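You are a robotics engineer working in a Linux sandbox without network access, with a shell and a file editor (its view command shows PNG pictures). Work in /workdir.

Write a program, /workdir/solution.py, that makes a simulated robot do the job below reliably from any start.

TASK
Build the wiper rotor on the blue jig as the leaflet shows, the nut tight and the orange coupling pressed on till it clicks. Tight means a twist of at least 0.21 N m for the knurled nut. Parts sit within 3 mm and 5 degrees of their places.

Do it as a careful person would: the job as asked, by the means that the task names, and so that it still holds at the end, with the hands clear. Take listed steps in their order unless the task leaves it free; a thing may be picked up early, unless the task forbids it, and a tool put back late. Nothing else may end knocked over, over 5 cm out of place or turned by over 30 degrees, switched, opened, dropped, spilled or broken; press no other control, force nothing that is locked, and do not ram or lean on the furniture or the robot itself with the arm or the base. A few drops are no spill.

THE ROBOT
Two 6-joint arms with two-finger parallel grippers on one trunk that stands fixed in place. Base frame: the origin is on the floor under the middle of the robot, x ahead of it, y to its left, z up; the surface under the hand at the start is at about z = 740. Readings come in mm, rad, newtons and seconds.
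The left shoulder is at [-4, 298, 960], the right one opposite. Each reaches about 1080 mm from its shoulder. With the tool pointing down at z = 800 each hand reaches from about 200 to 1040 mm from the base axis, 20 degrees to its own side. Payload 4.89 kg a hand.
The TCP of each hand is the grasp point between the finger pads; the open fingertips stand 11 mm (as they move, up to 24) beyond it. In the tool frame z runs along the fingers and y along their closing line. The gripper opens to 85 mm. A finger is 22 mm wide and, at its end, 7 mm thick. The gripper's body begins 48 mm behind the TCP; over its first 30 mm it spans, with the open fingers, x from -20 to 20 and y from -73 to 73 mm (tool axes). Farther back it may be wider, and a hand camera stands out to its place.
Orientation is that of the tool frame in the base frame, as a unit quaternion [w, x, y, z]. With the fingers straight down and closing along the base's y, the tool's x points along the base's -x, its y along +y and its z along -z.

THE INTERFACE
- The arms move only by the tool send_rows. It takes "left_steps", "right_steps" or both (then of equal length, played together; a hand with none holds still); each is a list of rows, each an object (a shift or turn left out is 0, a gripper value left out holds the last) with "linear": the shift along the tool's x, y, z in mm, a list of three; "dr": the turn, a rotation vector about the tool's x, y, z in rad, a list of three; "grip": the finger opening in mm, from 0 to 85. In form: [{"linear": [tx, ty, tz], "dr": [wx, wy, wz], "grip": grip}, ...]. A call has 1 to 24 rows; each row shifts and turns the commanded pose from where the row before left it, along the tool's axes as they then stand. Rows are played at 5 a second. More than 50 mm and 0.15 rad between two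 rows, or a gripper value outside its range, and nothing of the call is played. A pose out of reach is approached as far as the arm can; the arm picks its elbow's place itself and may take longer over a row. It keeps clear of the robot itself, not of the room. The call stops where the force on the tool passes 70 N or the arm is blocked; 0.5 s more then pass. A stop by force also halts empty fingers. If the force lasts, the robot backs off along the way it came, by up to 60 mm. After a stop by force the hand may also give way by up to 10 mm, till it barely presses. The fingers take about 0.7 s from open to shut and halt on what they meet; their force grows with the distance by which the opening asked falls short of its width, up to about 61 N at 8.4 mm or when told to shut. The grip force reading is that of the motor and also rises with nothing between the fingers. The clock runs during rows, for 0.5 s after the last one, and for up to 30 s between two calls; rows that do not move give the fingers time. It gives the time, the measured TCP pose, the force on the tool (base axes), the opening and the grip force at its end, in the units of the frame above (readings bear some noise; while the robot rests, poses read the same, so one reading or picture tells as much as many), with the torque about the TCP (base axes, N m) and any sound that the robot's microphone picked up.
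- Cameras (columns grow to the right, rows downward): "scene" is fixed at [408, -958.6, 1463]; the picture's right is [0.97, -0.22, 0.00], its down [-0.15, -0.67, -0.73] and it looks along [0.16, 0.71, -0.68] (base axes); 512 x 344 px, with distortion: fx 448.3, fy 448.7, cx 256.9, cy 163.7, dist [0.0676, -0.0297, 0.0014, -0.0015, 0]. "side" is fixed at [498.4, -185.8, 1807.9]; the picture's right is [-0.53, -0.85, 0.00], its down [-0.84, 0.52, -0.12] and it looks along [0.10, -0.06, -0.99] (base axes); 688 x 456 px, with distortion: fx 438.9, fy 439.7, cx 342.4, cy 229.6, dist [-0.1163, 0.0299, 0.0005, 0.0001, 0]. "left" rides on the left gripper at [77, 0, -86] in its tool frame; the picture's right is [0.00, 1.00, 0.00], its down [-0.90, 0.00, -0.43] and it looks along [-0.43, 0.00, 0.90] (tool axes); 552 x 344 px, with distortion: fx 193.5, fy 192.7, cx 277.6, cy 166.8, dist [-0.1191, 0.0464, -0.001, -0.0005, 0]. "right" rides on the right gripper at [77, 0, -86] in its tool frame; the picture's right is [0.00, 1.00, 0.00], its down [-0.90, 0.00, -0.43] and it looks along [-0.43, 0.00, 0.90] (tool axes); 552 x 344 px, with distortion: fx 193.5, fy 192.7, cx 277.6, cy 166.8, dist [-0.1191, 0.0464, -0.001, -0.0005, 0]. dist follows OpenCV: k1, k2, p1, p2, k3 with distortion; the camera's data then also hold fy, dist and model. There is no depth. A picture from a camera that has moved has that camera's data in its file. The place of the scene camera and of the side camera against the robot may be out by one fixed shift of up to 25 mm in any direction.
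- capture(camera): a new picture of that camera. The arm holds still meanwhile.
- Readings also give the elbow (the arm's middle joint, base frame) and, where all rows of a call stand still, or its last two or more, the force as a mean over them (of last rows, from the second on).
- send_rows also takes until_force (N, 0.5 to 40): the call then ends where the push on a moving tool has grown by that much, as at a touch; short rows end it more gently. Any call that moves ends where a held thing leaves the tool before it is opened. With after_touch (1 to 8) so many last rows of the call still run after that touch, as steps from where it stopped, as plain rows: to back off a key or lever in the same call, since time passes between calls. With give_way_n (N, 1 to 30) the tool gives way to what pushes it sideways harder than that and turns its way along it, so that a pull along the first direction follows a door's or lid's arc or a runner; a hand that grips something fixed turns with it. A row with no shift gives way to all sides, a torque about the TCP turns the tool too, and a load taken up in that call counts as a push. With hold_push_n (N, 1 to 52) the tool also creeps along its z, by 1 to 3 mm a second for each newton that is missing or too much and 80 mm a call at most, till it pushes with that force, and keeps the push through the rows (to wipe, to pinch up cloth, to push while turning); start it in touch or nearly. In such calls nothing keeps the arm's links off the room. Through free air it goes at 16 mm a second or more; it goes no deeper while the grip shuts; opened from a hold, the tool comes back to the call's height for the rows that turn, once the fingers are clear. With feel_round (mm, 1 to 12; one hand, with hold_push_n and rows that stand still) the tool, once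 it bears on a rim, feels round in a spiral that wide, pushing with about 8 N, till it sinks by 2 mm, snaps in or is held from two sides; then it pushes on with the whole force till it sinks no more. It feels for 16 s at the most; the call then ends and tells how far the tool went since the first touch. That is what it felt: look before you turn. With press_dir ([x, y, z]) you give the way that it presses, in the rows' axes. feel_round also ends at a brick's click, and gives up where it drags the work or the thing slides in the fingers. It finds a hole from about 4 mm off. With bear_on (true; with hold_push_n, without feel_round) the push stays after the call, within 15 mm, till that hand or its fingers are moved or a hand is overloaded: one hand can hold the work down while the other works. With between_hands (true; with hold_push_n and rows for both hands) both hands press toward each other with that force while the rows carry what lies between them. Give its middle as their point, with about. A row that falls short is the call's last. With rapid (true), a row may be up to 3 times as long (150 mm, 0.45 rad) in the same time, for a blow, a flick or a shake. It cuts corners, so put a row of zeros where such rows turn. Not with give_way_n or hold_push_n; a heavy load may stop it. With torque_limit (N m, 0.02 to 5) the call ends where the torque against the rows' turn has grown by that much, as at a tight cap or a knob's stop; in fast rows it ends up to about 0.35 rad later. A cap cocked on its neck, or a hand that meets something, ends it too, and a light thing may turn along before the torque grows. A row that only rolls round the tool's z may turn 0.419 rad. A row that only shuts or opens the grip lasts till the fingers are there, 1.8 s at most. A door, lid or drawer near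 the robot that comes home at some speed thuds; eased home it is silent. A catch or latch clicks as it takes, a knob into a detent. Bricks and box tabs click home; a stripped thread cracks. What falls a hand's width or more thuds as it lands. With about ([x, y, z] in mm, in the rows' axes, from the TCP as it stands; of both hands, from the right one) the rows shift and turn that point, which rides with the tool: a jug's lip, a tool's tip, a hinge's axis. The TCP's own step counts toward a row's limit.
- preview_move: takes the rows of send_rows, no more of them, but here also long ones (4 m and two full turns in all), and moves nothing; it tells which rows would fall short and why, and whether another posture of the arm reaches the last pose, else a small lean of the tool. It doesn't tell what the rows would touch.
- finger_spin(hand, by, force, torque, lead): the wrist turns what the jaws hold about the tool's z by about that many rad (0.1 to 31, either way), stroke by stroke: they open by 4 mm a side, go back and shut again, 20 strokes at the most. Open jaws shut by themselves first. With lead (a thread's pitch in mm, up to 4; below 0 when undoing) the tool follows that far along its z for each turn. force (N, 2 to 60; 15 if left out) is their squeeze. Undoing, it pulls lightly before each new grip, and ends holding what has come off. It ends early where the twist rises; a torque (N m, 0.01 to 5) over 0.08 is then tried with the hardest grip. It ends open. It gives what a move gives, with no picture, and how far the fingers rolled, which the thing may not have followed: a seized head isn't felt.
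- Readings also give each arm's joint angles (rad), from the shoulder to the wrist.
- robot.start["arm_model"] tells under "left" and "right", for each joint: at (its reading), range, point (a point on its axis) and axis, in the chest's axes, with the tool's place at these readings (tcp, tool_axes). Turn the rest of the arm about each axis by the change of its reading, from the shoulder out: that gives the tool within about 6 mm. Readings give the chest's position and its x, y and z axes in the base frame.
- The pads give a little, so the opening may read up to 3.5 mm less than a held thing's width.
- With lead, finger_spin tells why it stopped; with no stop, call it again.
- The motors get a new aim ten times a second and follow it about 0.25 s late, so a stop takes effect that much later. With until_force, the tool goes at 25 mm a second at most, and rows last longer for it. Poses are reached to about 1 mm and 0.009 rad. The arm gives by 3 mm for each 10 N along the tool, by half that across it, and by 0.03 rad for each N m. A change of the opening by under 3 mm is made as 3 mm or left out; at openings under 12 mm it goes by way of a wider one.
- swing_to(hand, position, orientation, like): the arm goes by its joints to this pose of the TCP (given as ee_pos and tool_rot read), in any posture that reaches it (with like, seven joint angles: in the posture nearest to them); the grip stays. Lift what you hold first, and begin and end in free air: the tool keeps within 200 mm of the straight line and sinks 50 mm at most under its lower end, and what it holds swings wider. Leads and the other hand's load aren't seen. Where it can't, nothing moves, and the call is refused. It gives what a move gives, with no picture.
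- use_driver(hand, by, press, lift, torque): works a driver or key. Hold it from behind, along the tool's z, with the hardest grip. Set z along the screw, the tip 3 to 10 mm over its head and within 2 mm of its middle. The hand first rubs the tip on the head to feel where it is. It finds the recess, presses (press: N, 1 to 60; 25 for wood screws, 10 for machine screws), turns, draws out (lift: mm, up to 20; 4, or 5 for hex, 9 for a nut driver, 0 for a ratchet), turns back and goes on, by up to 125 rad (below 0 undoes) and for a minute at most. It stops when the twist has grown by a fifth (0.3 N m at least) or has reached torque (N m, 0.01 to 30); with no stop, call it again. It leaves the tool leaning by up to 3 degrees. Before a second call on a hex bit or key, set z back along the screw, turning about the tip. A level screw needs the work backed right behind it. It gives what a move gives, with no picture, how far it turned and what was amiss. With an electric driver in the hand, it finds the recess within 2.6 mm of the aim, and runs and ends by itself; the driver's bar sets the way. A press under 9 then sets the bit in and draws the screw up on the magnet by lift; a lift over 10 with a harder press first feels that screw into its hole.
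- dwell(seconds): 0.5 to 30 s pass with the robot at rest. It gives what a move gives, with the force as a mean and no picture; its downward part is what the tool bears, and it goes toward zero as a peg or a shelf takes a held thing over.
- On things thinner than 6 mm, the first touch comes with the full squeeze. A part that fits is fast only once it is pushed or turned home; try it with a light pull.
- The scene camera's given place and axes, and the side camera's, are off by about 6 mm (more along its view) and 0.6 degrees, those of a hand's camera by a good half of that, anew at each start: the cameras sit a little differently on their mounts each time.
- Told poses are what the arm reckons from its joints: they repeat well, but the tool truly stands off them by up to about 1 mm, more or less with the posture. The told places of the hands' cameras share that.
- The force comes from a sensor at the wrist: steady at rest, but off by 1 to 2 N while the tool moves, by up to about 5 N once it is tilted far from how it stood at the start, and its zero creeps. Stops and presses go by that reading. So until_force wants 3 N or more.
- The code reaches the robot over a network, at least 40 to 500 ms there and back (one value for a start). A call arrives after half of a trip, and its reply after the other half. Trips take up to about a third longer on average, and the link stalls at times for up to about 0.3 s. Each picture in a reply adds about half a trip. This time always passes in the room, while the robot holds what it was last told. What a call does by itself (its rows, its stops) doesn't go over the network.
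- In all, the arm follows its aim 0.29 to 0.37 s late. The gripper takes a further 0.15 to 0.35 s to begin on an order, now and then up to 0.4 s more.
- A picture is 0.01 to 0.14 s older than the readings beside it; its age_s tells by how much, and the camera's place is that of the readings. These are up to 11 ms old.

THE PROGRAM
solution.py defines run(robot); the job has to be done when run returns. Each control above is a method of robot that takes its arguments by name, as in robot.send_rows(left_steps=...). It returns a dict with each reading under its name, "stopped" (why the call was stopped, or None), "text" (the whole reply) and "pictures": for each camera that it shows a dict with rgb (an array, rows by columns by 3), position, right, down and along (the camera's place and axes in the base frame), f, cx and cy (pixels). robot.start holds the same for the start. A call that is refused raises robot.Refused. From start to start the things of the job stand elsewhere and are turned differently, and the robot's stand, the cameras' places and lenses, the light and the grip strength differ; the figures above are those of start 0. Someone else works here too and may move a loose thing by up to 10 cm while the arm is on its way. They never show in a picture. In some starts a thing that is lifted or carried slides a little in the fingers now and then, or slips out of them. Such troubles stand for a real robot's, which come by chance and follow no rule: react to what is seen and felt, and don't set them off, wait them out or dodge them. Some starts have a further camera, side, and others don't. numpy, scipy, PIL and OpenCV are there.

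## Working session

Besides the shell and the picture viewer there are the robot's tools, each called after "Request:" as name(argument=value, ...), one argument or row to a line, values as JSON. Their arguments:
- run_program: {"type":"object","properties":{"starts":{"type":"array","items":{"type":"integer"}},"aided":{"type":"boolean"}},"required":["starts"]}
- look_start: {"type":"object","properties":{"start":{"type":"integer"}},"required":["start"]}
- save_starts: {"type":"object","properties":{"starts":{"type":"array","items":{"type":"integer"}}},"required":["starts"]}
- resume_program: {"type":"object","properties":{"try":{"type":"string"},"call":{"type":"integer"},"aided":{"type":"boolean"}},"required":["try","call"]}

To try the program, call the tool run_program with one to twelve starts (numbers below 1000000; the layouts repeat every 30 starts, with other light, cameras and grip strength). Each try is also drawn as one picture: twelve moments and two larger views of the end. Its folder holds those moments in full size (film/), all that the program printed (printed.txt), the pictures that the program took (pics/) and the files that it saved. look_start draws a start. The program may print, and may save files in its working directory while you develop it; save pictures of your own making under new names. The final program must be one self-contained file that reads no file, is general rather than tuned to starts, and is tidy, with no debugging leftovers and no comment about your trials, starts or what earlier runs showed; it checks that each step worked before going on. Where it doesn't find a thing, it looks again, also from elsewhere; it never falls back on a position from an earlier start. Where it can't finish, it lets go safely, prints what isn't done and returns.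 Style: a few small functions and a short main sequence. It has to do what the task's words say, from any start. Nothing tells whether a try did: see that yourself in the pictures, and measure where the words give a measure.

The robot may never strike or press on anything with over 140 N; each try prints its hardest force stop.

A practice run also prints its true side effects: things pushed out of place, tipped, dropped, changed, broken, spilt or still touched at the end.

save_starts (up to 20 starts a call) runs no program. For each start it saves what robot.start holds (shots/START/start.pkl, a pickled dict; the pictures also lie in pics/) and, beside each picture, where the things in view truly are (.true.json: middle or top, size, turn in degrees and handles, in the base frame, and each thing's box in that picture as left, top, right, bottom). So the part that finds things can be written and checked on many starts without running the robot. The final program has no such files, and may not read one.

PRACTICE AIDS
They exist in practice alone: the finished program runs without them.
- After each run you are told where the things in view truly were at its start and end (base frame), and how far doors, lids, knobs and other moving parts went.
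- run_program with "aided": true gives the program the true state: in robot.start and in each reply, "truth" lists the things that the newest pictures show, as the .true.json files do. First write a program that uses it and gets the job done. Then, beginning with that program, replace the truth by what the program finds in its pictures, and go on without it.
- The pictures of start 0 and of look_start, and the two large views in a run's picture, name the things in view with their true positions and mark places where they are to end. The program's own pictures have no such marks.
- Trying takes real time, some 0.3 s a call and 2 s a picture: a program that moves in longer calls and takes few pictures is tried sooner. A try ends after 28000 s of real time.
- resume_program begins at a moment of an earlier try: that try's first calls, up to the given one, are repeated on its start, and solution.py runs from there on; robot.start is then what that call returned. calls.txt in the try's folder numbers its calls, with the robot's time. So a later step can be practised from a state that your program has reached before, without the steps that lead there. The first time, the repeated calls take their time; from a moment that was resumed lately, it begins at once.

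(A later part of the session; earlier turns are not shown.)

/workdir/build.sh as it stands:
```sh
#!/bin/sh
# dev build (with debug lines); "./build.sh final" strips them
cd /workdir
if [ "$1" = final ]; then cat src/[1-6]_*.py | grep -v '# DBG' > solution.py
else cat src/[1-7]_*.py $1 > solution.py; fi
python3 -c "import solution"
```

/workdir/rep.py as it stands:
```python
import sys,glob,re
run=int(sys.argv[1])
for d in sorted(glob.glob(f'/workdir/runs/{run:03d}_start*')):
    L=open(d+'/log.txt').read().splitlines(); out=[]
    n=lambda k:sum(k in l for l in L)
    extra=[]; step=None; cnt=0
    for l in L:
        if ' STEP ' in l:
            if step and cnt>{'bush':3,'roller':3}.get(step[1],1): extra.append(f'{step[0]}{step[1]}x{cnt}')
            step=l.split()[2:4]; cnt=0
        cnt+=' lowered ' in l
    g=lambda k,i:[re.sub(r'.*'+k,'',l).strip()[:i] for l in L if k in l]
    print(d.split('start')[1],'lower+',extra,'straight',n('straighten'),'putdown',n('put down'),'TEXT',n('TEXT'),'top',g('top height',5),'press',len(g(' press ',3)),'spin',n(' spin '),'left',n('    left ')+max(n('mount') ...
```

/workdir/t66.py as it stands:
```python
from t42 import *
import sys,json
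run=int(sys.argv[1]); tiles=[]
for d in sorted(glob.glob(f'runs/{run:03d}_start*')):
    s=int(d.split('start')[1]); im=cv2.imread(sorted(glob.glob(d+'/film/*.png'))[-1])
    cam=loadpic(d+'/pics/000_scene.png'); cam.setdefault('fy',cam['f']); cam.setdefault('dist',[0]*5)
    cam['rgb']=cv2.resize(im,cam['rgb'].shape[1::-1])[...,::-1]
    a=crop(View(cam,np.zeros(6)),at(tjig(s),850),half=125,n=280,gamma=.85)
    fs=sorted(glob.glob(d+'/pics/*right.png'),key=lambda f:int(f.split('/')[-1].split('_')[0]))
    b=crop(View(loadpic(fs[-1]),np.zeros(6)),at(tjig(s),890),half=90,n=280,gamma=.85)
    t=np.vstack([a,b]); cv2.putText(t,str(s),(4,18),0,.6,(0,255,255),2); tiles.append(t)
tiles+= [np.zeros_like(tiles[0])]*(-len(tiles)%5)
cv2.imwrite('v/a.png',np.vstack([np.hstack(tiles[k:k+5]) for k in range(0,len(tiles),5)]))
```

Request:
run_program(
  starts=[310,311,312,313,314,315,316,317,318,319,326,327],
)

```text
start 310: the program ran to its end; ended at 1421 s after 757 calls; force stops 0; side effects: none; picture: runs/039_start310/film.png
truly, at the start (base frame, mm): rotor shaft middle [477.0, -241.0, 832.0], turned -23.0 degrees; guide rod middle [815.0, -155.0, 811.0], turned -90.0 degrees; thrust bush middle [598.0, -379.0, 746.0], turned 147.0 degrees; wiper roller middle [779.0, -508.0, 756.0], turned 23.0 degrees; wiper roller middle [576.0, -268.0, 756.0], turned 62.0 degrees; wiper roller middle [739.0, -354.0, 756.0], turned -122.0 degrees; guide rod middle [815.0, -200.0, 811.0], turned -90.0 degrees; thrust bush middle [628.0, -67.0, 746.0], turned -22.0 degrees; wiper roller middle [579.0, -122.0, 756.0], turned -62.0 degrees; wiper roller middle [573.0, -214.0, 756.0], turned -78.0 degrees; wiper roller middle [653.0, -419.0, 756.0], turned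 125.0 degrees; guide rod middle [815.0, -245.0, 811.0], turned -90.0 degrees; thrust bush middle [767.0, -54.0, 746.0], turned 127.0 degrees; wiper roller middle [810.0, -398.0, 756.0], turned 125.0 degrees; wiper roller middle [616.0, -498.0, 756.0], turned 132.0 degrees; wiper roller middle [603.0, -339.0, 756.0], turned 175.0 degrees
truly, at the end (base frame, mm): rotor shaft middle [669.0, -189.0, 842.0], turned 31.0 degrees; guide rod middle [650.0, -158.0, 821.0], turned -121.0 degrees; thrust bush middle [651.0, -242.0, 772.0], turned 128.0 degrees; wiper roller middle [651.0, -241.0, 858.0], turned 62.0 degrees; wiper roller middle [652.0, -242.0, 794.0], turned -33.0 degrees; wiper roller middle [723.0, -199.0, 826.0], turned -89.0 degrees; guide rod middle [723.0, -199.0, 821.0], turned -126.0 degrees; thrust bush middle [723.0, -199.0, 772.0], turned -24.0 degrees; wiper roller middle [651.0, -158.0, 794.0], turned 29.0 degrees; wiper roller middle [723.0, -198.0, 794.0], turned -57.0 degrees; wiper roller middle [651.0, -242.0, 826.0], turned 40.0 degrees; guide rod middle [651.0, -242.0, 821.0], turned -70.0 degrees; thrust bush middle [651.0, -158.0, 772.0], turned -172.0 degrees; wiper roller middle [722.0, -199.0, 858.0], turned 142.0 degrees; wiper roller middle [650.0, -158.0, 858.0], turned 132.0 degrees; wiper roller middle [651.0, -158.0, 826.0], turned -79.0 degrees
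It seems that the bush is no longer where it was; looking again.
The rotor is built, the nut is tight and the coupling has clicked.

start 311: the program ran to its end; ended at 1624 s after 878 calls; force stops 0; side effects: none; picture: runs/039_start311/film.png
truly, at the start (base frame, mm): rotor shaft middle [405.0, 12.0, 832.0], turned 66.0 degrees; guide rod middle [715.0, -255.0, 811.0], turned -90.0 degrees; thrust bush middle [702.0, -178.0, 746.0], turned -41.0 degrees; wiper roller middle [360.0, -311.0, 756.0], turned -67.0 degrees; wiper roller middle [615.0, -525.0, 756.0], turned 138.0 degrees; wiper roller middle [358.0, -408.0, 756.0], turned 66.0 degrees; guide rod middle [715.0, -300.0, 811.0], turned -90.0 degrees; thrust bush middle [504.0, -518.0, 746.0], turned 11.0 degrees; wiper roller middle [445.0, -263.0, 756.0], turned 23.0 degrees; wiper roller middle [446.0, -536.0, 756.0], turned 167.0 degrees; wiper roller middle [499.0, -577.0, 756.0], turned 154.0 degrees; guide rod middle [715.0, -345.0, 811.0], turned -90.0 degrees; thrust bush middle [629.0, -442.0, 746.0], turned 144.0 degrees; wiper roller middle [579.0, -646.0, 756.0], turned -22.0 degrees; wiper roller middle [572.0, -395.0, 756.0], turned -48.0 degrees; wiper roller middle [719.0, -464.0, 756.0], turned 119.0 degrees
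truly, at the end (base frame, mm): rotor shaft middle [569.0, -289.0, 842.0], turned 31.0 degrees; guide rod middle [550.0, -258.0, 821.0], turned -116.0 degrees; thrust bush middle [550.0, -259.0, 772.0], turned 73.0 degrees; wiper roller middle [552.0, -342.0, 794.0], turned -144.0 degrees; wiper roller middle [551.0, -341.0, 826.0], turned 68.0 degrees; wiper roller middle [551.0, -258.0, 826.0], turned -174.0 degrees; guide rod middle [623.0, -299.0, 821.0], turned -45.0 degrees; thrust bush middle [552.0, -342.0, 772.0], turned -45.0 degrees; wiper roller middle [550.0, -258.0, 794.0], turned 117.0 degrees; wiper roller middle [623.0, -300.0, 858.0], turned -156.0 degrees; wiper roller middle [551.0, -258.0, 858.0], turned 175.0 degrees; guide rod middle [552.0, -342.0, 821.0], turned -55.0 degrees; thrust bush middle [623.0, -299.0, 772.0], turned 155.0 degrees; wiper roller middle [552.0, -341.0, 858.0], turned 40.0 degrees; wiper roller middle [624.0, -299.0, 794.0], turned -162.0 degrees; wiper roller middle [624.0, -299.0, 826.0], turned 113.0 degrees
It seems that the roller slipped out of the fingers; looking again.
It seems that the roller slipped out of the fingers; looking again.
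The rotor is built, the nut is tight and the coupling has clicked.

start 312: the program ran to its end; ended at 1411 s after 717 calls; force stops 0; side effects: none; picture: runs/039_start312/film.png
truly, at the start (base frame, mm): rotor shaft middle [566.0, -28.0, 832.0], turned 178.0 degrees; guide rod middle [765.0, -155.0, 811.0], turned -90.0 degrees; thrust bush middle [667.0, -315.0, 746.0], turned -81.0 degrees; wiper roller middle [450.0, -140.0, 756.0], turned 129.0 degrees; wiper roller middle [604.0, -450.0, 756.0], turned -139.0 degrees; wiper roller middle [532.0, -507.0, 756.0], turned -169.0 degrees; guide rod middle [765.0, -200.0, 811.0], turned -90.0 degrees; thrust bush middle [705.0, -81.0, 746.0], turned -178.0 degrees; wiper roller middle [522.0, -210.0, 756.0], turned 23.0 degrees; wiper roller middle [534.0, -258.0, 756.0], turned -4.0 degrees; wiper roller middle [712.0, -604.0, 756.0], turned -128.0 degrees; guide rod middle [765.0, -245.0, 811.0], turned -90.0 degrees; thrust bush middle [708.0, -301.0, 746.0], turned 179.0 degrees; wiper roller middle [541.0, -108.0, 756.0], turned -98.0 degrees; wiper roller middle [543.0, -436.0, 756.0], turned 2.0 degrees; wiper roller middle [583.0, -311.0, 756.0], turned 98.0 degrees
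truly, at the end (base frame, mm): rotor shaft middle [619.0, -210.0, 842.0], turned 151.0 degrees; guide rod middle [601.0, -158.0, 821.0], turned -122.0 degrees; thrust bush middle [673.0, -198.0, 772.0], turned -12.0 degrees; wiper roller middle [600.0, -158.0, 826.0], turned -156.0 degrees; wiper roller middle [672.0, -198.0, 858.0], turned -115.0 degrees; wiper roller middle [601.0, -157.0, 858.0], turned -160.0 degrees; guide rod middle [673.0, -199.0, 821.0], turned -130.0 degrees; thrust bush middle [600.0, -158.0, 772.0], turned -101.0 degrees; wiper roller middle [673.0, -198.0, 826.0], turned 39.0 degrees; wiper roller middle [601.0, -241.0, 794.0], turned -149.0 degrees; wiper roller middle [601.0, -242.0, 858.0], turned -76.0 degrees; guide rod middle [601.0, -241.0, 821.0], turned -64.0 degrees; thrust bush middle [601.0, -241.0, 772.0], turned 92.0 degrees; wiper roller middle [601.0, -158.0, 794.0], turned -25.0 degrees; wiper roller middle [601.0, -241.0, 826.0], turned -83.0 degrees; wiper roller middle [672.0, -198.0, 794.0], turned 96.0 degrees
It seems that the bush is no longer where it was; looking again.
The rotor is built, the nut is tight and the coupling has clicked.

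start 313: the program ran to its end; ended at 1831 s after 1149 calls; force stops 0; side effects: none; picture: runs/039_start313/film.png
truly, at the start (base frame, mm): rotor shaft middle [425.0, -97.0, 832.0], turned -117.0 degrees; guide rod middle [815.0, -155.0, 811.0], turned -90.0 degrees; thrust bush middle [750.0, -435.0, 746.0], turned 75.0 degrees; wiper roller middle [634.0, -116.0, 756.0], turned 88.0 degrees; wiper roller middle [685.0, -378.0, 756.0], turned -16.0 degrees; wiper roller middle [808.0, -398.0, 756.0], turned -107.0 degrees; guide rod middle [815.0, -200.0, 811.0], turned -90.0 degrees; thrust bush middle [768.0, -208.0, 746.0], turned -20.0 degrees; wiper roller middle [631.0, -477.0, 756.0], turned 161.0 degrees; wiper roller middle [748.0, -329.0, 756.0], turned -177.0 degrees; wiper roller middle [534.0, -480.0, 756.0], turned 79.0 degrees; guide rod middle [815.0, -245.0, 811.0], turned -90.0 degrees; thrust bush middle [763.0, -369.0, 746.0], turned 165.0 degrees; wiper roller middle [433.0, -284.0, 756.0], turned 107.0 degrees; wiper roller middle [721.0, -623.0, 756.0], turned -126.0 degrees; wiper roller middle [710.0, -515.0, 756.0], turned 77.0 degrees
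truly, at the end (base frame, mm): rotor shaft middle [687.0, -200.0, 842.0], turned -89.0 degrees; guide rod middle [650.0, -159.0, 821.0], turned -123.0 degrees; thrust bush middle [652.0, -242.0, 772.0], turned -7.0 degrees; wiper roller middle [651.0, -159.0, 794.0], turned -111.0 degrees; wiper roller middle [652.0, -242.0, 794.0], turned -113.0 degrees; wiper roller middle [722.0, -200.0, 826.0], turned 52.0 degrees; guide rod middle [723.0, -199.0, 821.0], turned -124.0 degrees; thrust bush middle [723.0, -199.0, 772.0], turned 1.0 degrees; wiper roller middle [652.0, -241.0, 826.0], turned 88.0 degrees; wiper roller middle [723.0, -199.0, 794.0], turned -150.0 degrees; wiper roller middle [649.0, -158.0, 858.0], turned 81.0 degrees; guide rod middle [652.0, -242.0, 821.0], turned -66.0 degrees; thrust bush middle [651.0, -159.0, 772.0], turned -77.0 degrees; wiper roller middle [651.0, -159.0, 826.0], turned -158.0 degrees; wiper roller middle [652.0, -243.0, 858.0], turned -73.0 degrees; wiper roller middle [723.0, -200.0, 858.0], turned 109.0 degrees
It seems that the roller slipped out of the fingers; looking again.
It seems that the roller slipped out of the fingers; looking again.
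It seems that the roller slipped out of the fingers; looking again.
It seems that the roller slipped out of the fingers; looking again.
The rotor is built, the nut is tight and the coupling has clicked.

start 314: the program ran to its end; ended at 1237 s after 724 calls; force stops 0; side effects: none; picture: runs/039_start314/film.png
truly, at the start (base frame, mm): rotor shaft middle [360.0, -231.0, 832.0], turned 24.0 degrees; guide rod middle [715.0, -205.0, 811.0], turned -90.0 degrees; thrust bush middle [437.0, -354.0, 746.0], turned 115.0 degrees; wiper roller middle [519.0, -496.0, 756.0], turned -68.0 degrees; wiper roller middle [563.0, -357.0, 756.0], turned -48.0 degrees; wiper roller middle [617.0, -526.0, 756.0], turned 66.0 degrees; guide rod middle [715.0, -250.0, 811.0], turned -90.0 degrees; thrust bush middle [610.0, -434.0, 746.0], turned 133.0 degrees; wiper roller middle [489.0, -354.0, 756.0], turned -157.0 degrees; wiper roller middle [383.0, -443.0, 756.0], turned -15.0 degrees; wiper roller middle [461.0, -218.0, 756.0], turned 84.0 degrees; guide rod middle [715.0, -295.0, 811.0], turned -90.0 degrees; thrust bush middle [480.0, -301.0, 746.0], turned 85.0 degrees; wiper roller middle [651.0, -336.0, 756.0], turned 15.0 degrees; wiper roller middle [469.0, -586.0, 756.0], turned 84.0 degrees; wiper roller middle [667.0, -507.0, 756.0], turned 56.0 degrees
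truly, at the end (base frame, mm): rotor shaft middle [569.0, -239.0, 842.0], turned 31.0 degrees; guide rod middle [550.0, -208.0, 821.0], turned -120.0 degrees; thrust bush middle [550.0, -209.0, 772.0], turned -135.0 degrees; wiper roller middle [552.0, -292.0, 826.0], turned -143.0 degrees; wiper roller middle [551.0, -292.0, 794.0], turned 155.0 degrees; wiper roller middle [550.0, -209.0, 858.0], turned 68.0 degrees; guide rod middle [623.0, -249.0, 821.0], turned -138.0 degrees; thrust bush middle [552.0, -292.0, 772.0], turned 47.0 degrees; wiper roller middle [623.0, -248.0, 826.0], turned -126.0 degrees; wiper roller middle [550.0, -209.0, 826.0], turned 114.0 degrees; wiper roller middle [551.0, -208.0, 794.0], turned 172.0 degrees; guide rod middle [552.0, -292.0, 821.0], turned -68.0 degrees; thrust bush middle [623.0, -249.0, 772.0], turned 106.0 degrees; wiper roller middle [624.0, -249.0, 794.0], turned -63.0 degrees; wiper roller middle [552.0, -293.0, 858.0], turned 146.0 degrees; wiper roller middle [622.0, -248.0, 858.0], turned 80.0 degrees
It seems that the shaft is no longer where it was; looking again.
The rotor is built, the nut is tight and the coupling has clicked.

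start 315: the program ran to its end; ended at 1370 s after 716 calls; force stops 0; side effects: none; picture: runs/039_start315/film.png
truly, at the start (base frame, mm): rotor shaft middle [625.0, -58.0, 832.0], turned -56.0 degrees; guide rod middle [815.0, -155.0, 811.0], turned -90.0 degrees; thrust bush middle [606.0, -485.0, 746.0], turned 136.0 degrees; wiper roller middle [678.0, -439.0, 756.0], turned 90.0 degrees; wiper roller middle [449.0, -311.0, 756.0], turned -93.0 degrees; wiper roller middle [724.0, -340.0, 756.0], turned 87.0 degrees; guide rod middle [815.0, -200.0, 811.0], turned -90.0 degrees; thrust bush middle [695.0, -399.0, 746.0], turned 53.0 degrees; wiper roller middle [691.0, -520.0, 756.0], turned 138.0 degrees; wiper roller middle [679.0, -308.0, 756.0], turned 129.0 degrees; wiper roller middle [600.0, -387.0, 756.0], turned -172.0 degrees; guide rod middle [815.0, -245.0, 811.0], turned -90.0 degrees; thrust bush middle [863.0, -459.0, 746.0], turned -34.0 degrees; wiper roller middle [579.0, -338.0, 756.0], turned 94.0 degrees; wiper roller middle [751.0, -453.0, 756.0], turned -36.0 degrees; wiper roller middle [465.0, -415.0, 756.0], turned 131.0 degrees
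truly, at the end (base frame, mm): rotor shaft middle [687.0, -200.0, 842.0], turned -89.0 degrees; guide rod middle [650.0, -158.0, 821.0], turned -122.0 degrees; thrust bush middle [651.0, -159.0, 772.0], turned -88.0 degrees; wiper roller middle [653.0, -242.0, 826.0], turned 9.0 degrees; wiper roller middle [650.0, -159.0, 826.0], turned 15.0 degrees; wiper roller middle [652.0, -241.0, 794.0], turned 5.0 degrees; guide rod middle [723.0, -199.0, 821.0], turned -125.0 degrees; thrust bush middle [723.0, -199.0, 772.0], turned 31.0 degrees; wiper roller middle [652.0, -243.0, 858.0], turned -174.0 degrees; wiper roller middle [722.0, -200.0, 794.0], turned 68.0 degrees; wiper roller middle [722.0, -199.0, 826.0], turned 175.0 degrees; guide rod middle [652.0, -242.0, 821.0], turned -66.0 degrees; thrust bush middle [652.0, -242.0, 772.0], turned -115.0 degrees; wiper roller middle [651.0, -158.0, 794.0], turned -152.0 degrees; wiper roller middle [722.0, -199.0, 858.0], turned -12.0 degrees; wiper roller middle [649.0, -158.0, 858.0], turned 123.0 degrees
It seems that something is in the way at the roller; looking again.
The rotor is built, the nut is tight and the coupling has clicked.

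start 316: the program ran to its end; ended at 1363 s after 850 calls; force stops 0; side effects: none; picture: runs/039_start316/film.png
truly, at the start (base frame, mm): rotor shaft middle [656.0, -1.0, 832.0], turned 110.0 degrees; guide rod middle [865.0, -155.0, 811.0], turned -90.0 degrees; thrust bush middle [643.0, -381.0, 746.0], turned 155.0 degrees; wiper roller middle [725.0, -530.0, 756.0], turned 115.0 degrees; wiper roller middle [469.0, -423.0, 756.0], turned -176.0 degrees; wiper roller middle [855.0, -522.0, 756.0], turned -109.0 degrees; guide rod middle [865.0, -200.0, 811.0], turned -90.0 degrees; thrust bush middle [600.0, -141.0, 746.0], turned -30.0 degrees; wiper roller middle [564.0, -244.0, 756.0], turned 170.0 degrees; wiper roller middle [703.0, -304.0, 756.0], turned 160.0 degrees; wiper roller middle [745.0, -474.0, 756.0], turned -106.0 degrees; guide rod middle [865.0, -245.0, 811.0], turned -90.0 degrees; thrust bush middle [844.0, -349.0, 746.0], turned -177.0 degrees; wiper roller middle [660.0, -449.0, 756.0], turned -12.0 degrees; wiper roller middle [612.0, -469.0, 756.0], turned -48.0 degrees; wiper roller middle [714.0, -355.0, 756.0], turned -28.0 degrees
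truly, at the end (base frame, mm): rotor shaft middle [719.0, -210.0, 842.0], turned 151.0 degrees; guide rod middle [700.0, -159.0, 821.0], turned -121.0 degrees; thrust bush middle [702.0, -242.0, 772.0], turned 76.0 degrees; wiper roller middle [701.0, -241.0, 858.0], turned 161.0 degrees; wiper roller middle [699.0, -159.0, 858.0], turned -174.0 degrees; wiper roller middle [773.0, -198.0, 858.0], turned -88.0 degrees; guide rod middle [773.0, -199.0, 821.0], turned -130.0 degrees; thrust bush middle [700.0, -159.0, 772.0], turned 52.0 degrees; wiper roller middle [699.0, -159.0, 794.0], turned -91.0 degrees; wiper roller middle [702.0, -242.0, 794.0], turned -109.0 degrees; wiper roller middle [699.0, -159.0, 826.0], turned -1.0 degrees; guide rod middle [702.0, -242.0, 821.0], turned -65.0 degrees; thrust bush middle [773.0, -199.0, 772.0], turned -134.0 degrees; wiper roller middle [773.0, -199.0, 826.0], turned 28.0 degrees; wiper roller middle [702.0, -241.0, 826.0], turned -121.0 degrees; wiper roller middle [774.0, -198.0, 794.0], turned 4.0 degrees
It seems that the roller slipped out of the fingers; looking again.
It seems that the hand did not get to its place; looking again.
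The rotor is built, the nut is tight and the coupling has clicked.

start 317: the program ran to its end; ended at 1257 s after 681 calls; force stops 0; side effects: none; picture: runs/039_start317/film.png
truly, at the start (base frame, mm): rotor shaft middle [508.0, -73.0, 832.0], turned -174.0 degrees; guide rod middle [765.0, -155.0, 811.0], turned -90.0 degrees; thrust bush middle [420.0, -296.0, 746.0], turned 130.0 degrees; wiper roller middle [702.0, -389.0, 756.0], turned 110.0 degrees; wiper roller middle [733.0, -495.0, 756.0], turned 117.0 degrees; wiper roller middle [453.0, -433.0, 756.0], turned 36.0 degrees; guide rod middle [765.0, -200.0, 811.0], turned -90.0 degrees; thrust bush middle [496.0, -368.0, 746.0], turned 68.0 degrees; wiper roller middle [639.0, -405.0, 756.0], turned 70.0 degrees; wiper roller middle [391.0, -359.0, 756.0], turned 167.0 degrees; wiper roller middle [707.0, -325.0, 756.0], turned 104.0 degrees; guide rod middle [765.0, -245.0, 811.0], turned -90.0 degrees; thrust bush middle [550.0, -275.0, 746.0], turned 154.0 degrees; wiper roller middle [482.0, -549.0, 756.0], turned 73.0 degrees; wiper roller middle [518.0, -176.0, 756.0], turned -3.0 degrees; wiper roller middle [644.0, -346.0, 756.0], turned 55.0 degrees
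truly, at the end (base frame, mm): rotor shaft middle [619.0, -210.0, 842.0], turned 150.0 degrees; guide rod middle [601.0, -158.0, 821.0], turned -122.0 degrees; thrust bush middle [600.0, -159.0, 772.0], turned -113.0 degrees; wiper roller middle [674.0, -200.0, 826.0], turned 138.0 degrees; wiper roller middle [673.0, -200.0, 858.0], turned 140.0 degrees; wiper roller middle [600.0, -158.0, 858.0], turned 36.0 degrees; guide rod middle [673.0, -200.0, 821.0], turned -129.0 degrees; thrust bush middle [601.0, -242.0, 772.0], turned -24.0 degrees; wiper roller middle [601.0, -159.0, 826.0], turned -180.0 degrees; wiper roller middle [601.0, -241.0, 826.0], turned 85.0 degrees; wiper roller middle [674.0, -200.0, 794.0], turned 134.0 degrees; guide rod middle [601.0, -241.0, 821.0], turned -67.0 degrees; thrust bush middle [673.0, -200.0, 772.0], turned -72.0 degrees; wiper roller middle [600.0, -241.0, 858.0], turned 133.0 degrees; wiper roller middle [601.0, -158.0, 794.0], turned 76.0 degrees; wiper roller middle [600.0, -242.0, 794.0], turned -33.0 degrees
The rotor is built, the nut is tight and the coupling has clicked.

start 318: the program ran to its end; ended at 1275 s after 700 calls; force stops 0; side effects: none; picture: runs/039_start318/film.png
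truly, at the start (base frame, mm): rotor shaft middle [645.0, 47.0, 832.0], turned -115.0 degrees; guide rod middle [865.0, -155.0, 811.0], turned -90.0 degrees; thrust bush middle [683.0, -351.0, 746.0], turned 115.0 degrees; wiper roller middle [694.0, -397.0, 756.0], turned -14.0 degrees; wiper roller middle [806.0, -273.0, 756.0], turned -21.0 degrees; wiper roller middle [605.0, -266.0, 756.0], turned -100.0 degrees; guide rod middle [865.0, -200.0, 811.0], turned -90.0 degrees; thrust bush middle [607.0, -166.0, 746.0], turned -62.0 degrees; wiper roller middle [462.0, -449.0, 756.0], turned -50.0 degrees; wiper roller middle [535.0, -345.0, 756.0], turned 163.0 degrees; wiper roller middle [804.0, -328.0, 756.0], turned -117.0 degrees; guide rod middle [865.0, -245.0, 811.0], turned -90.0 degrees; thrust bush middle [665.0, -50.0, 746.0], turned -45.0 degrees; wiper roller middle [721.0, -88.0, 756.0], turned 8.0 degrees; wiper roller middle [567.0, -500.0, 756.0], turned -55.0 degrees; wiper roller middle [867.0, -343.0, 756.0], turned -87.0 degrees
truly, at the end (base frame, mm): rotor shaft middle [737.0, -200.0, 842.0], turned -90.0 degrees; guide rod middle [701.0, -158.0, 821.0], turned -122.0 degrees; thrust bush middle [702.0, -241.0, 772.0], turned 78.0 degrees; wiper roller middle [702.0, -159.0, 826.0], turned 89.0 degrees; wiper roller middle [774.0, -201.0, 794.0], turned -106.0 degrees; wiper roller middle [702.0, -241.0, 794.0], turned 157.0 degrees; guide rod middle [773.0, -200.0, 821.0], turned -129.0 degrees; thrust bush middle [773.0, -200.0, 772.0], turned -46.0 degrees; wiper roller middle [702.0, -242.0, 858.0], turned -5.0 degrees; wiper roller middle [773.0, -200.0, 858.0], turned 180.0 degrees; wiper roller middle [773.0, -201.0, 826.0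], turned -91.0 degrees; guide rod middle [701.0, -241.0, 821.0], turned -67.0 degrees; thrust bush middle [702.0, -158.0, 772.0], turned 15.0 degrees; wiper roller middle [702.0, -158.0, 794.0], turned 171.0 degrees; wiper roller middle [701.0, -158.0, 858.0], turned -55.0 degrees; wiper roller middle [702.0, -242.0, 826.0], turned -173.0 degrees
The rotor is built, the nut is tight and the coupling has clicked.

start 319: the program ran to its end; ended at 1281 s after 704 calls; force stops 0; side effects: none; picture: runs/039_start319/film.png
truly, at the start (base frame, mm): rotor shaft middle [714.0, -126.0, 832.0], turned 4.0 degrees; guide rod middle [865.0, -255.0, 811.0], turned -90.0 degrees; thrust bush middle [556.0, -275.0, 746.0], turned 0.0 degrees; wiper roller middle [531.0, -231.0, 756.0], turned 53.0 degrees; wiper roller middle [622.0, -344.0, 756.0], turned -90.0 degrees; wiper roller middle [707.0, -409.0, 756.0], turned 27.0 degrees; guide rod middle [865.0, -300.0, 811.0], turned -90.0 degrees; thrust bush middle [489.0, -426.0, 746.0], turned 167.0 degrees; wiper roller middle [600.0, -203.0, 756.0], turned 115.0 degrees; wiper roller middle [708.0, -507.0, 756.0], turned 25.0 degrees; wiper roller middle [710.0, -688.0, 756.0], turned 178.0 degrees; guide rod middle [865.0, -345.0, 811.0], turned -90.0 degrees; thrust bush middle [751.0, -414.0, 746.0], turned -176.0 degrees; wiper roller middle [817.0, -492.0, 756.0], turned 164.0 degrees; wiper roller middle [741.0, -558.0, 756.0], turned -176.0 degrees; wiper roller middle [655.0, -498.0, 756.0], turned 105.0 degrees
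truly, at the end (base frame, mm): rotor shaft middle [719.0, -289.0, 842.0], turned 29.0 degrees; guide rod middle [701.0, -258.0, 821.0], turned -116.0 degrees; thrust bush middle [701.0, -258.0, 772.0], turned 117.0 degrees; wiper roller middle [701.0, -258.0, 826.0], turned 142.0 degrees; wiper roller middle [700.0, -342.0, 794.0], turned 171.0 degrees; wiper roller middle [773.0, -301.0, 794.0], turned -55.0 degrees; guide rod middle [773.0, -300.0, 821.0], turned -46.0 degrees; thrust bush middle [700.0, -341.0, 772.0], turned 106.0 degrees; wiper roller middle [701.0, -258.0, 794.0], turned -160.0 degrees; wiper roller middle [772.0, -300.0, 858.0], turned 46.0 degrees; wiper roller middle [700.0, -341.0, 858.0], turned -131.0 degrees; guide rod middle [701.0, -341.0, 821.0], turned -58.0 degrees; thrust bush middle [773.0, -300.0, 772.0], turned 15.0 degrees; wiper roller middle [773.0, -300.0, 826.0], turned 157.0 degrees; wiper roller middle [701.0, -258.0, 858.0], turned -176.0 degrees; wiper roller middle [701.0, -342.0, 826.0], turned 31.0 degrees
The rotor is built, the nut is tight and the coupling has clicked.

start 326: the program ran to its end; ended at 1530 s after 954 calls; force stops 0; side effects: none; picture: runs/039_start326/film.png
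truly, at the start (base frame, mm): rotor shaft middle [671.0, -45.0, 832.0], turned -74.0 degrees; guide rod middle [965.0, -155.0, 811.0], turned -90.0 degrees; thrust bush middle [718.0, -177.0, 746.0], turned -74.0 degrees; wiper roller middle [921.0, -293.0, 756.0], turned 108.0 degrees; wiper roller middle [666.0, -386.0, 756.0], turned -126.0 degrees; wiper roller middle [677.0, -507.0, 756.0], turned 94.0 degrees; guide rod middle [965.0, -200.0, 811.0], turned -90.0 degrees; thrust bush middle [919.0, -201.0, 746.0], turned -48.0 degrees; wiper roller middle [865.0, -618.0, 756.0], turned 110.0 degrees; wiper roller middle [795.0, -347.0, 756.0], turned 157.0 degrees; wiper roller middle [849.0, -319.0, 756.0], turned -139.0 degrees; guide rod middle [965.0, -245.0, 811.0], turned -90.0 degrees; thrust bush middle [664.0, -182.0, 746.0], turned 50.0 degrees; wiper roller middle [639.0, -306.0, 756.0], turned 153.0 degrees; wiper roller middle [972.0, -436.0, 756.0], turned 157.0 degrees; wiper roller middle [867.0, -375.0, 756.0], turned -118.0 degrees
truly, at the end (base frame, mm): rotor shaft middle [837.0, -200.0, 842.0], turned -91.0 degrees; guide rod middle [801.0, -158.0, 821.0], turned -101.0 degrees; thrust bush middle [874.0, -200.0, 772.0], turned -46.0 degrees; wiper roller middle [873.0, -200.0, 826.0], turned 127.0 degrees; wiper roller middle [800.0, -242.0, 826.0], turned 144.0 degrees; wiper roller middle [801.0, -158.0, 858.0], turned 94.0 degrees; guide rod middle [873.0, -200.0, 821.0], turned -47.0 degrees; thrust bush middle [801.0, -158.0, 772.0], turned 81.0 degrees; wiper roller middle [801.0, -242.0, 858.0], turned 155.0 degrees; wiper roller middle [874.0, -201.0, 794.0], turned -171.0 degrees; wiper roller middle [802.0, -157.0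, 794.0], turned -41.0 degrees; guide rod middle [801.0, -241.0, 821.0], turned -88.0 degrees; thrust bush middle [801.0, -241.0, 772.0], turned -42.0 degrees; wiper roller middle [802.0, -158.0, 826.0], turned -109.0 degrees; wiper roller middle [873.0, -201.0, 858.0], turned 172.0 degrees; wiper roller middle [801.0, -241.0, 794.0], turned 159.0 degrees
It seems that the fingers did not close on the spider; looking again.
It seems that the roller slipped out of the fingers; looking again.
The rotor is built, the nut is tight and the coupling has clicked.

start 327: the program ran to its end; ended at 1322 s after 803 calls; force stops 0; side effects: none; picture: runs/039_start327/film.png
truly, at the start (base frame, mm): rotor shaft middle [651.0, -119.0, 832.0], turned -16.0 degrees; guide rod middle [865.0, -255.0, 811.0], turned -90.0 degrees; thrust bush middle [655.0, -384.0, 746.0], turned 30.0 degrees; wiper roller middle [605.0, -490.0, 756.0], turned 92.0 degrees; wiper roller middle [621.0, -560.0, 756.0], turned 3.0 degrees; wiper roller middle [787.0, -402.0, 756.0], turned -12.0 degrees; guide rod middle [865.0, -300.0, 811.0], turned -90.0 degrees; thrust bush middle [672.0, -636.0, 746.0], turned 122.0 degrees; wiper roller middle [548.0, -234.0, 756.0], turned 101.0 degrees; wiper roller middle [604.0, -244.0, 756.0], turned 108.0 degrees; wiper roller middle [514.0, -652.0, 756.0], turned -25.0 degrees; guide rod middle [865.0, -345.0, 811.0], turned -90.0 degrees; thrust bush middle [865.0, -560.0, 746.0], turned 18.0 degrees; wiper roller middle [818.0, -268.0, 756.0], turned 86.0 degrees; wiper roller middle [658.0, -454.0, 756.0], turned 16.0 degrees; wiper roller middle [683.0, -540.0, 756.0], turned -26.0 degrees
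truly, at the end (base frame, mm): rotor shaft middle [737.0, -300.0, 842.0], turned -89.0 degrees; guide rod middle [700.0, -259.0, 821.0], turned -110.0 degrees; thrust bush middle [773.0, -299.0, 772.0], turned -37.0 degrees; wiper roller middle [701.0, -342.0, 826.0], turned 16.0 degrees; wiper roller middle [700.0, -259.0, 858.0], turned 12.0 degrees; wiper roller middle [774.0, -298.0, 794.0], turned 23.0 degrees; guide rod middle [773.0, -299.0, 821.0], turned -44.0 degrees; thrust bush middle [702.0, -341.0, 772.0], turned 59.0 degrees; wiper roller middle [700.0, -259.0, 826.0], turned -166.0 degrees; wiper roller middle [701.0, -259.0, 794.0], turned -151.0 degrees; wiper roller middle [702.0, -341.0, 858.0], turned 41.0 degrees; guide rod middle [702.0, -342.0, 821.0], turned -55.0 degrees; thrust bush middle [700.0, -259.0, 772.0], turned 155.0 degrees; wiper roller middle [773.0, -299.0, 826.0], turned 44.0 degrees; wiper roller middle [701.0, -341.0, 794.0], turned -64.0 degrees; wiper roller middle [773.0, -299.0, 858.0], turned -4.0 degrees
It seems that the shaft slipped out of the fingers; looking again.
It seems that the roller slipped out of the fingers; looking again.
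The rotor is built, the nut is tight and the coupling has clicked.
```

```bash
cd /workdir && python3 rep.py 39 | head -80; python3 t66.py 39; ./build.sh final; wc -l solution.py; awk 'length>120' solution.py | wc -l; grep -n "note(\|tag(" solution.py | head
```

```text
310 lower+ ['0shaftx2', '4bushx4', '16spiderx2'] straight 0 putdown 2 TEXT 0 top ['0.9', '8.2', '-0.2'] press 2 spin 3 left 0
311 lower+ ['14rollerx4', '16spiderx3'] straight 0 putdown 1 TEXT 0 top ['0.5', '8.6', '-0.9'] press 3 spin 3 left 0
312 lower+ ['16spiderx2'] straight 0 putdown 0 TEXT 0 top ['0.2', '8.4', '-0.6'] press 3 spin 3 left 0
313 lower+ ['0shaftx5', '10rollerx5'] straight 0 putdown 7 TEXT 0 top ['0.6', '6.8', '-1.1'] press 3 spin 3 left 0
314 lower+ [] straight 0 putdown 0 TEXT 0 top ['0.0', '7.8', '-1.0'] press 2 spin 3 left 0
315 lower+ [] straight 0 putdown 0 TEXT 0 top ['0.7', '8.6', '-0.8'] press 3 spin 3 left 0
316 lower+ ['0shaftx3', '7rollerx5'] straight 0 putdown 4 TEXT 0 top ['1.2', '9.2', '-0.6'] press 3 spin 3 left 0
317 lower+ [] straight 0 putdown 0 TEXT 0 top ['0.4', '5.4', '-0.9'] press 2 spin 3 left 0
318 lower+ ['0shaftx2', '16spiderx2'] straight 0 putdown 1 TEXT 0 top ['0.0', '7.2', '-1.8'] press 3 spin 3 left 0
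319 lower+ [] straight 0 putdown 0 TEXT 0 top ['0.2', '4.7', '-1.5'] press 2 spin 3 left 0
326 lower+ ['0shaftx6', '7rollerx5'] straight 0 putdown 7 TEXT 0 top ['0.1', '4.6', '-1.1'] press 2 spin 3 left 0
327 lower+ ['0shaftx2'] straight 0 putdown 1 TEXT 0 top ['0.5', '8.7', '-0.9'] press 3 spin 3 left 0
1489 solution.py
0
```

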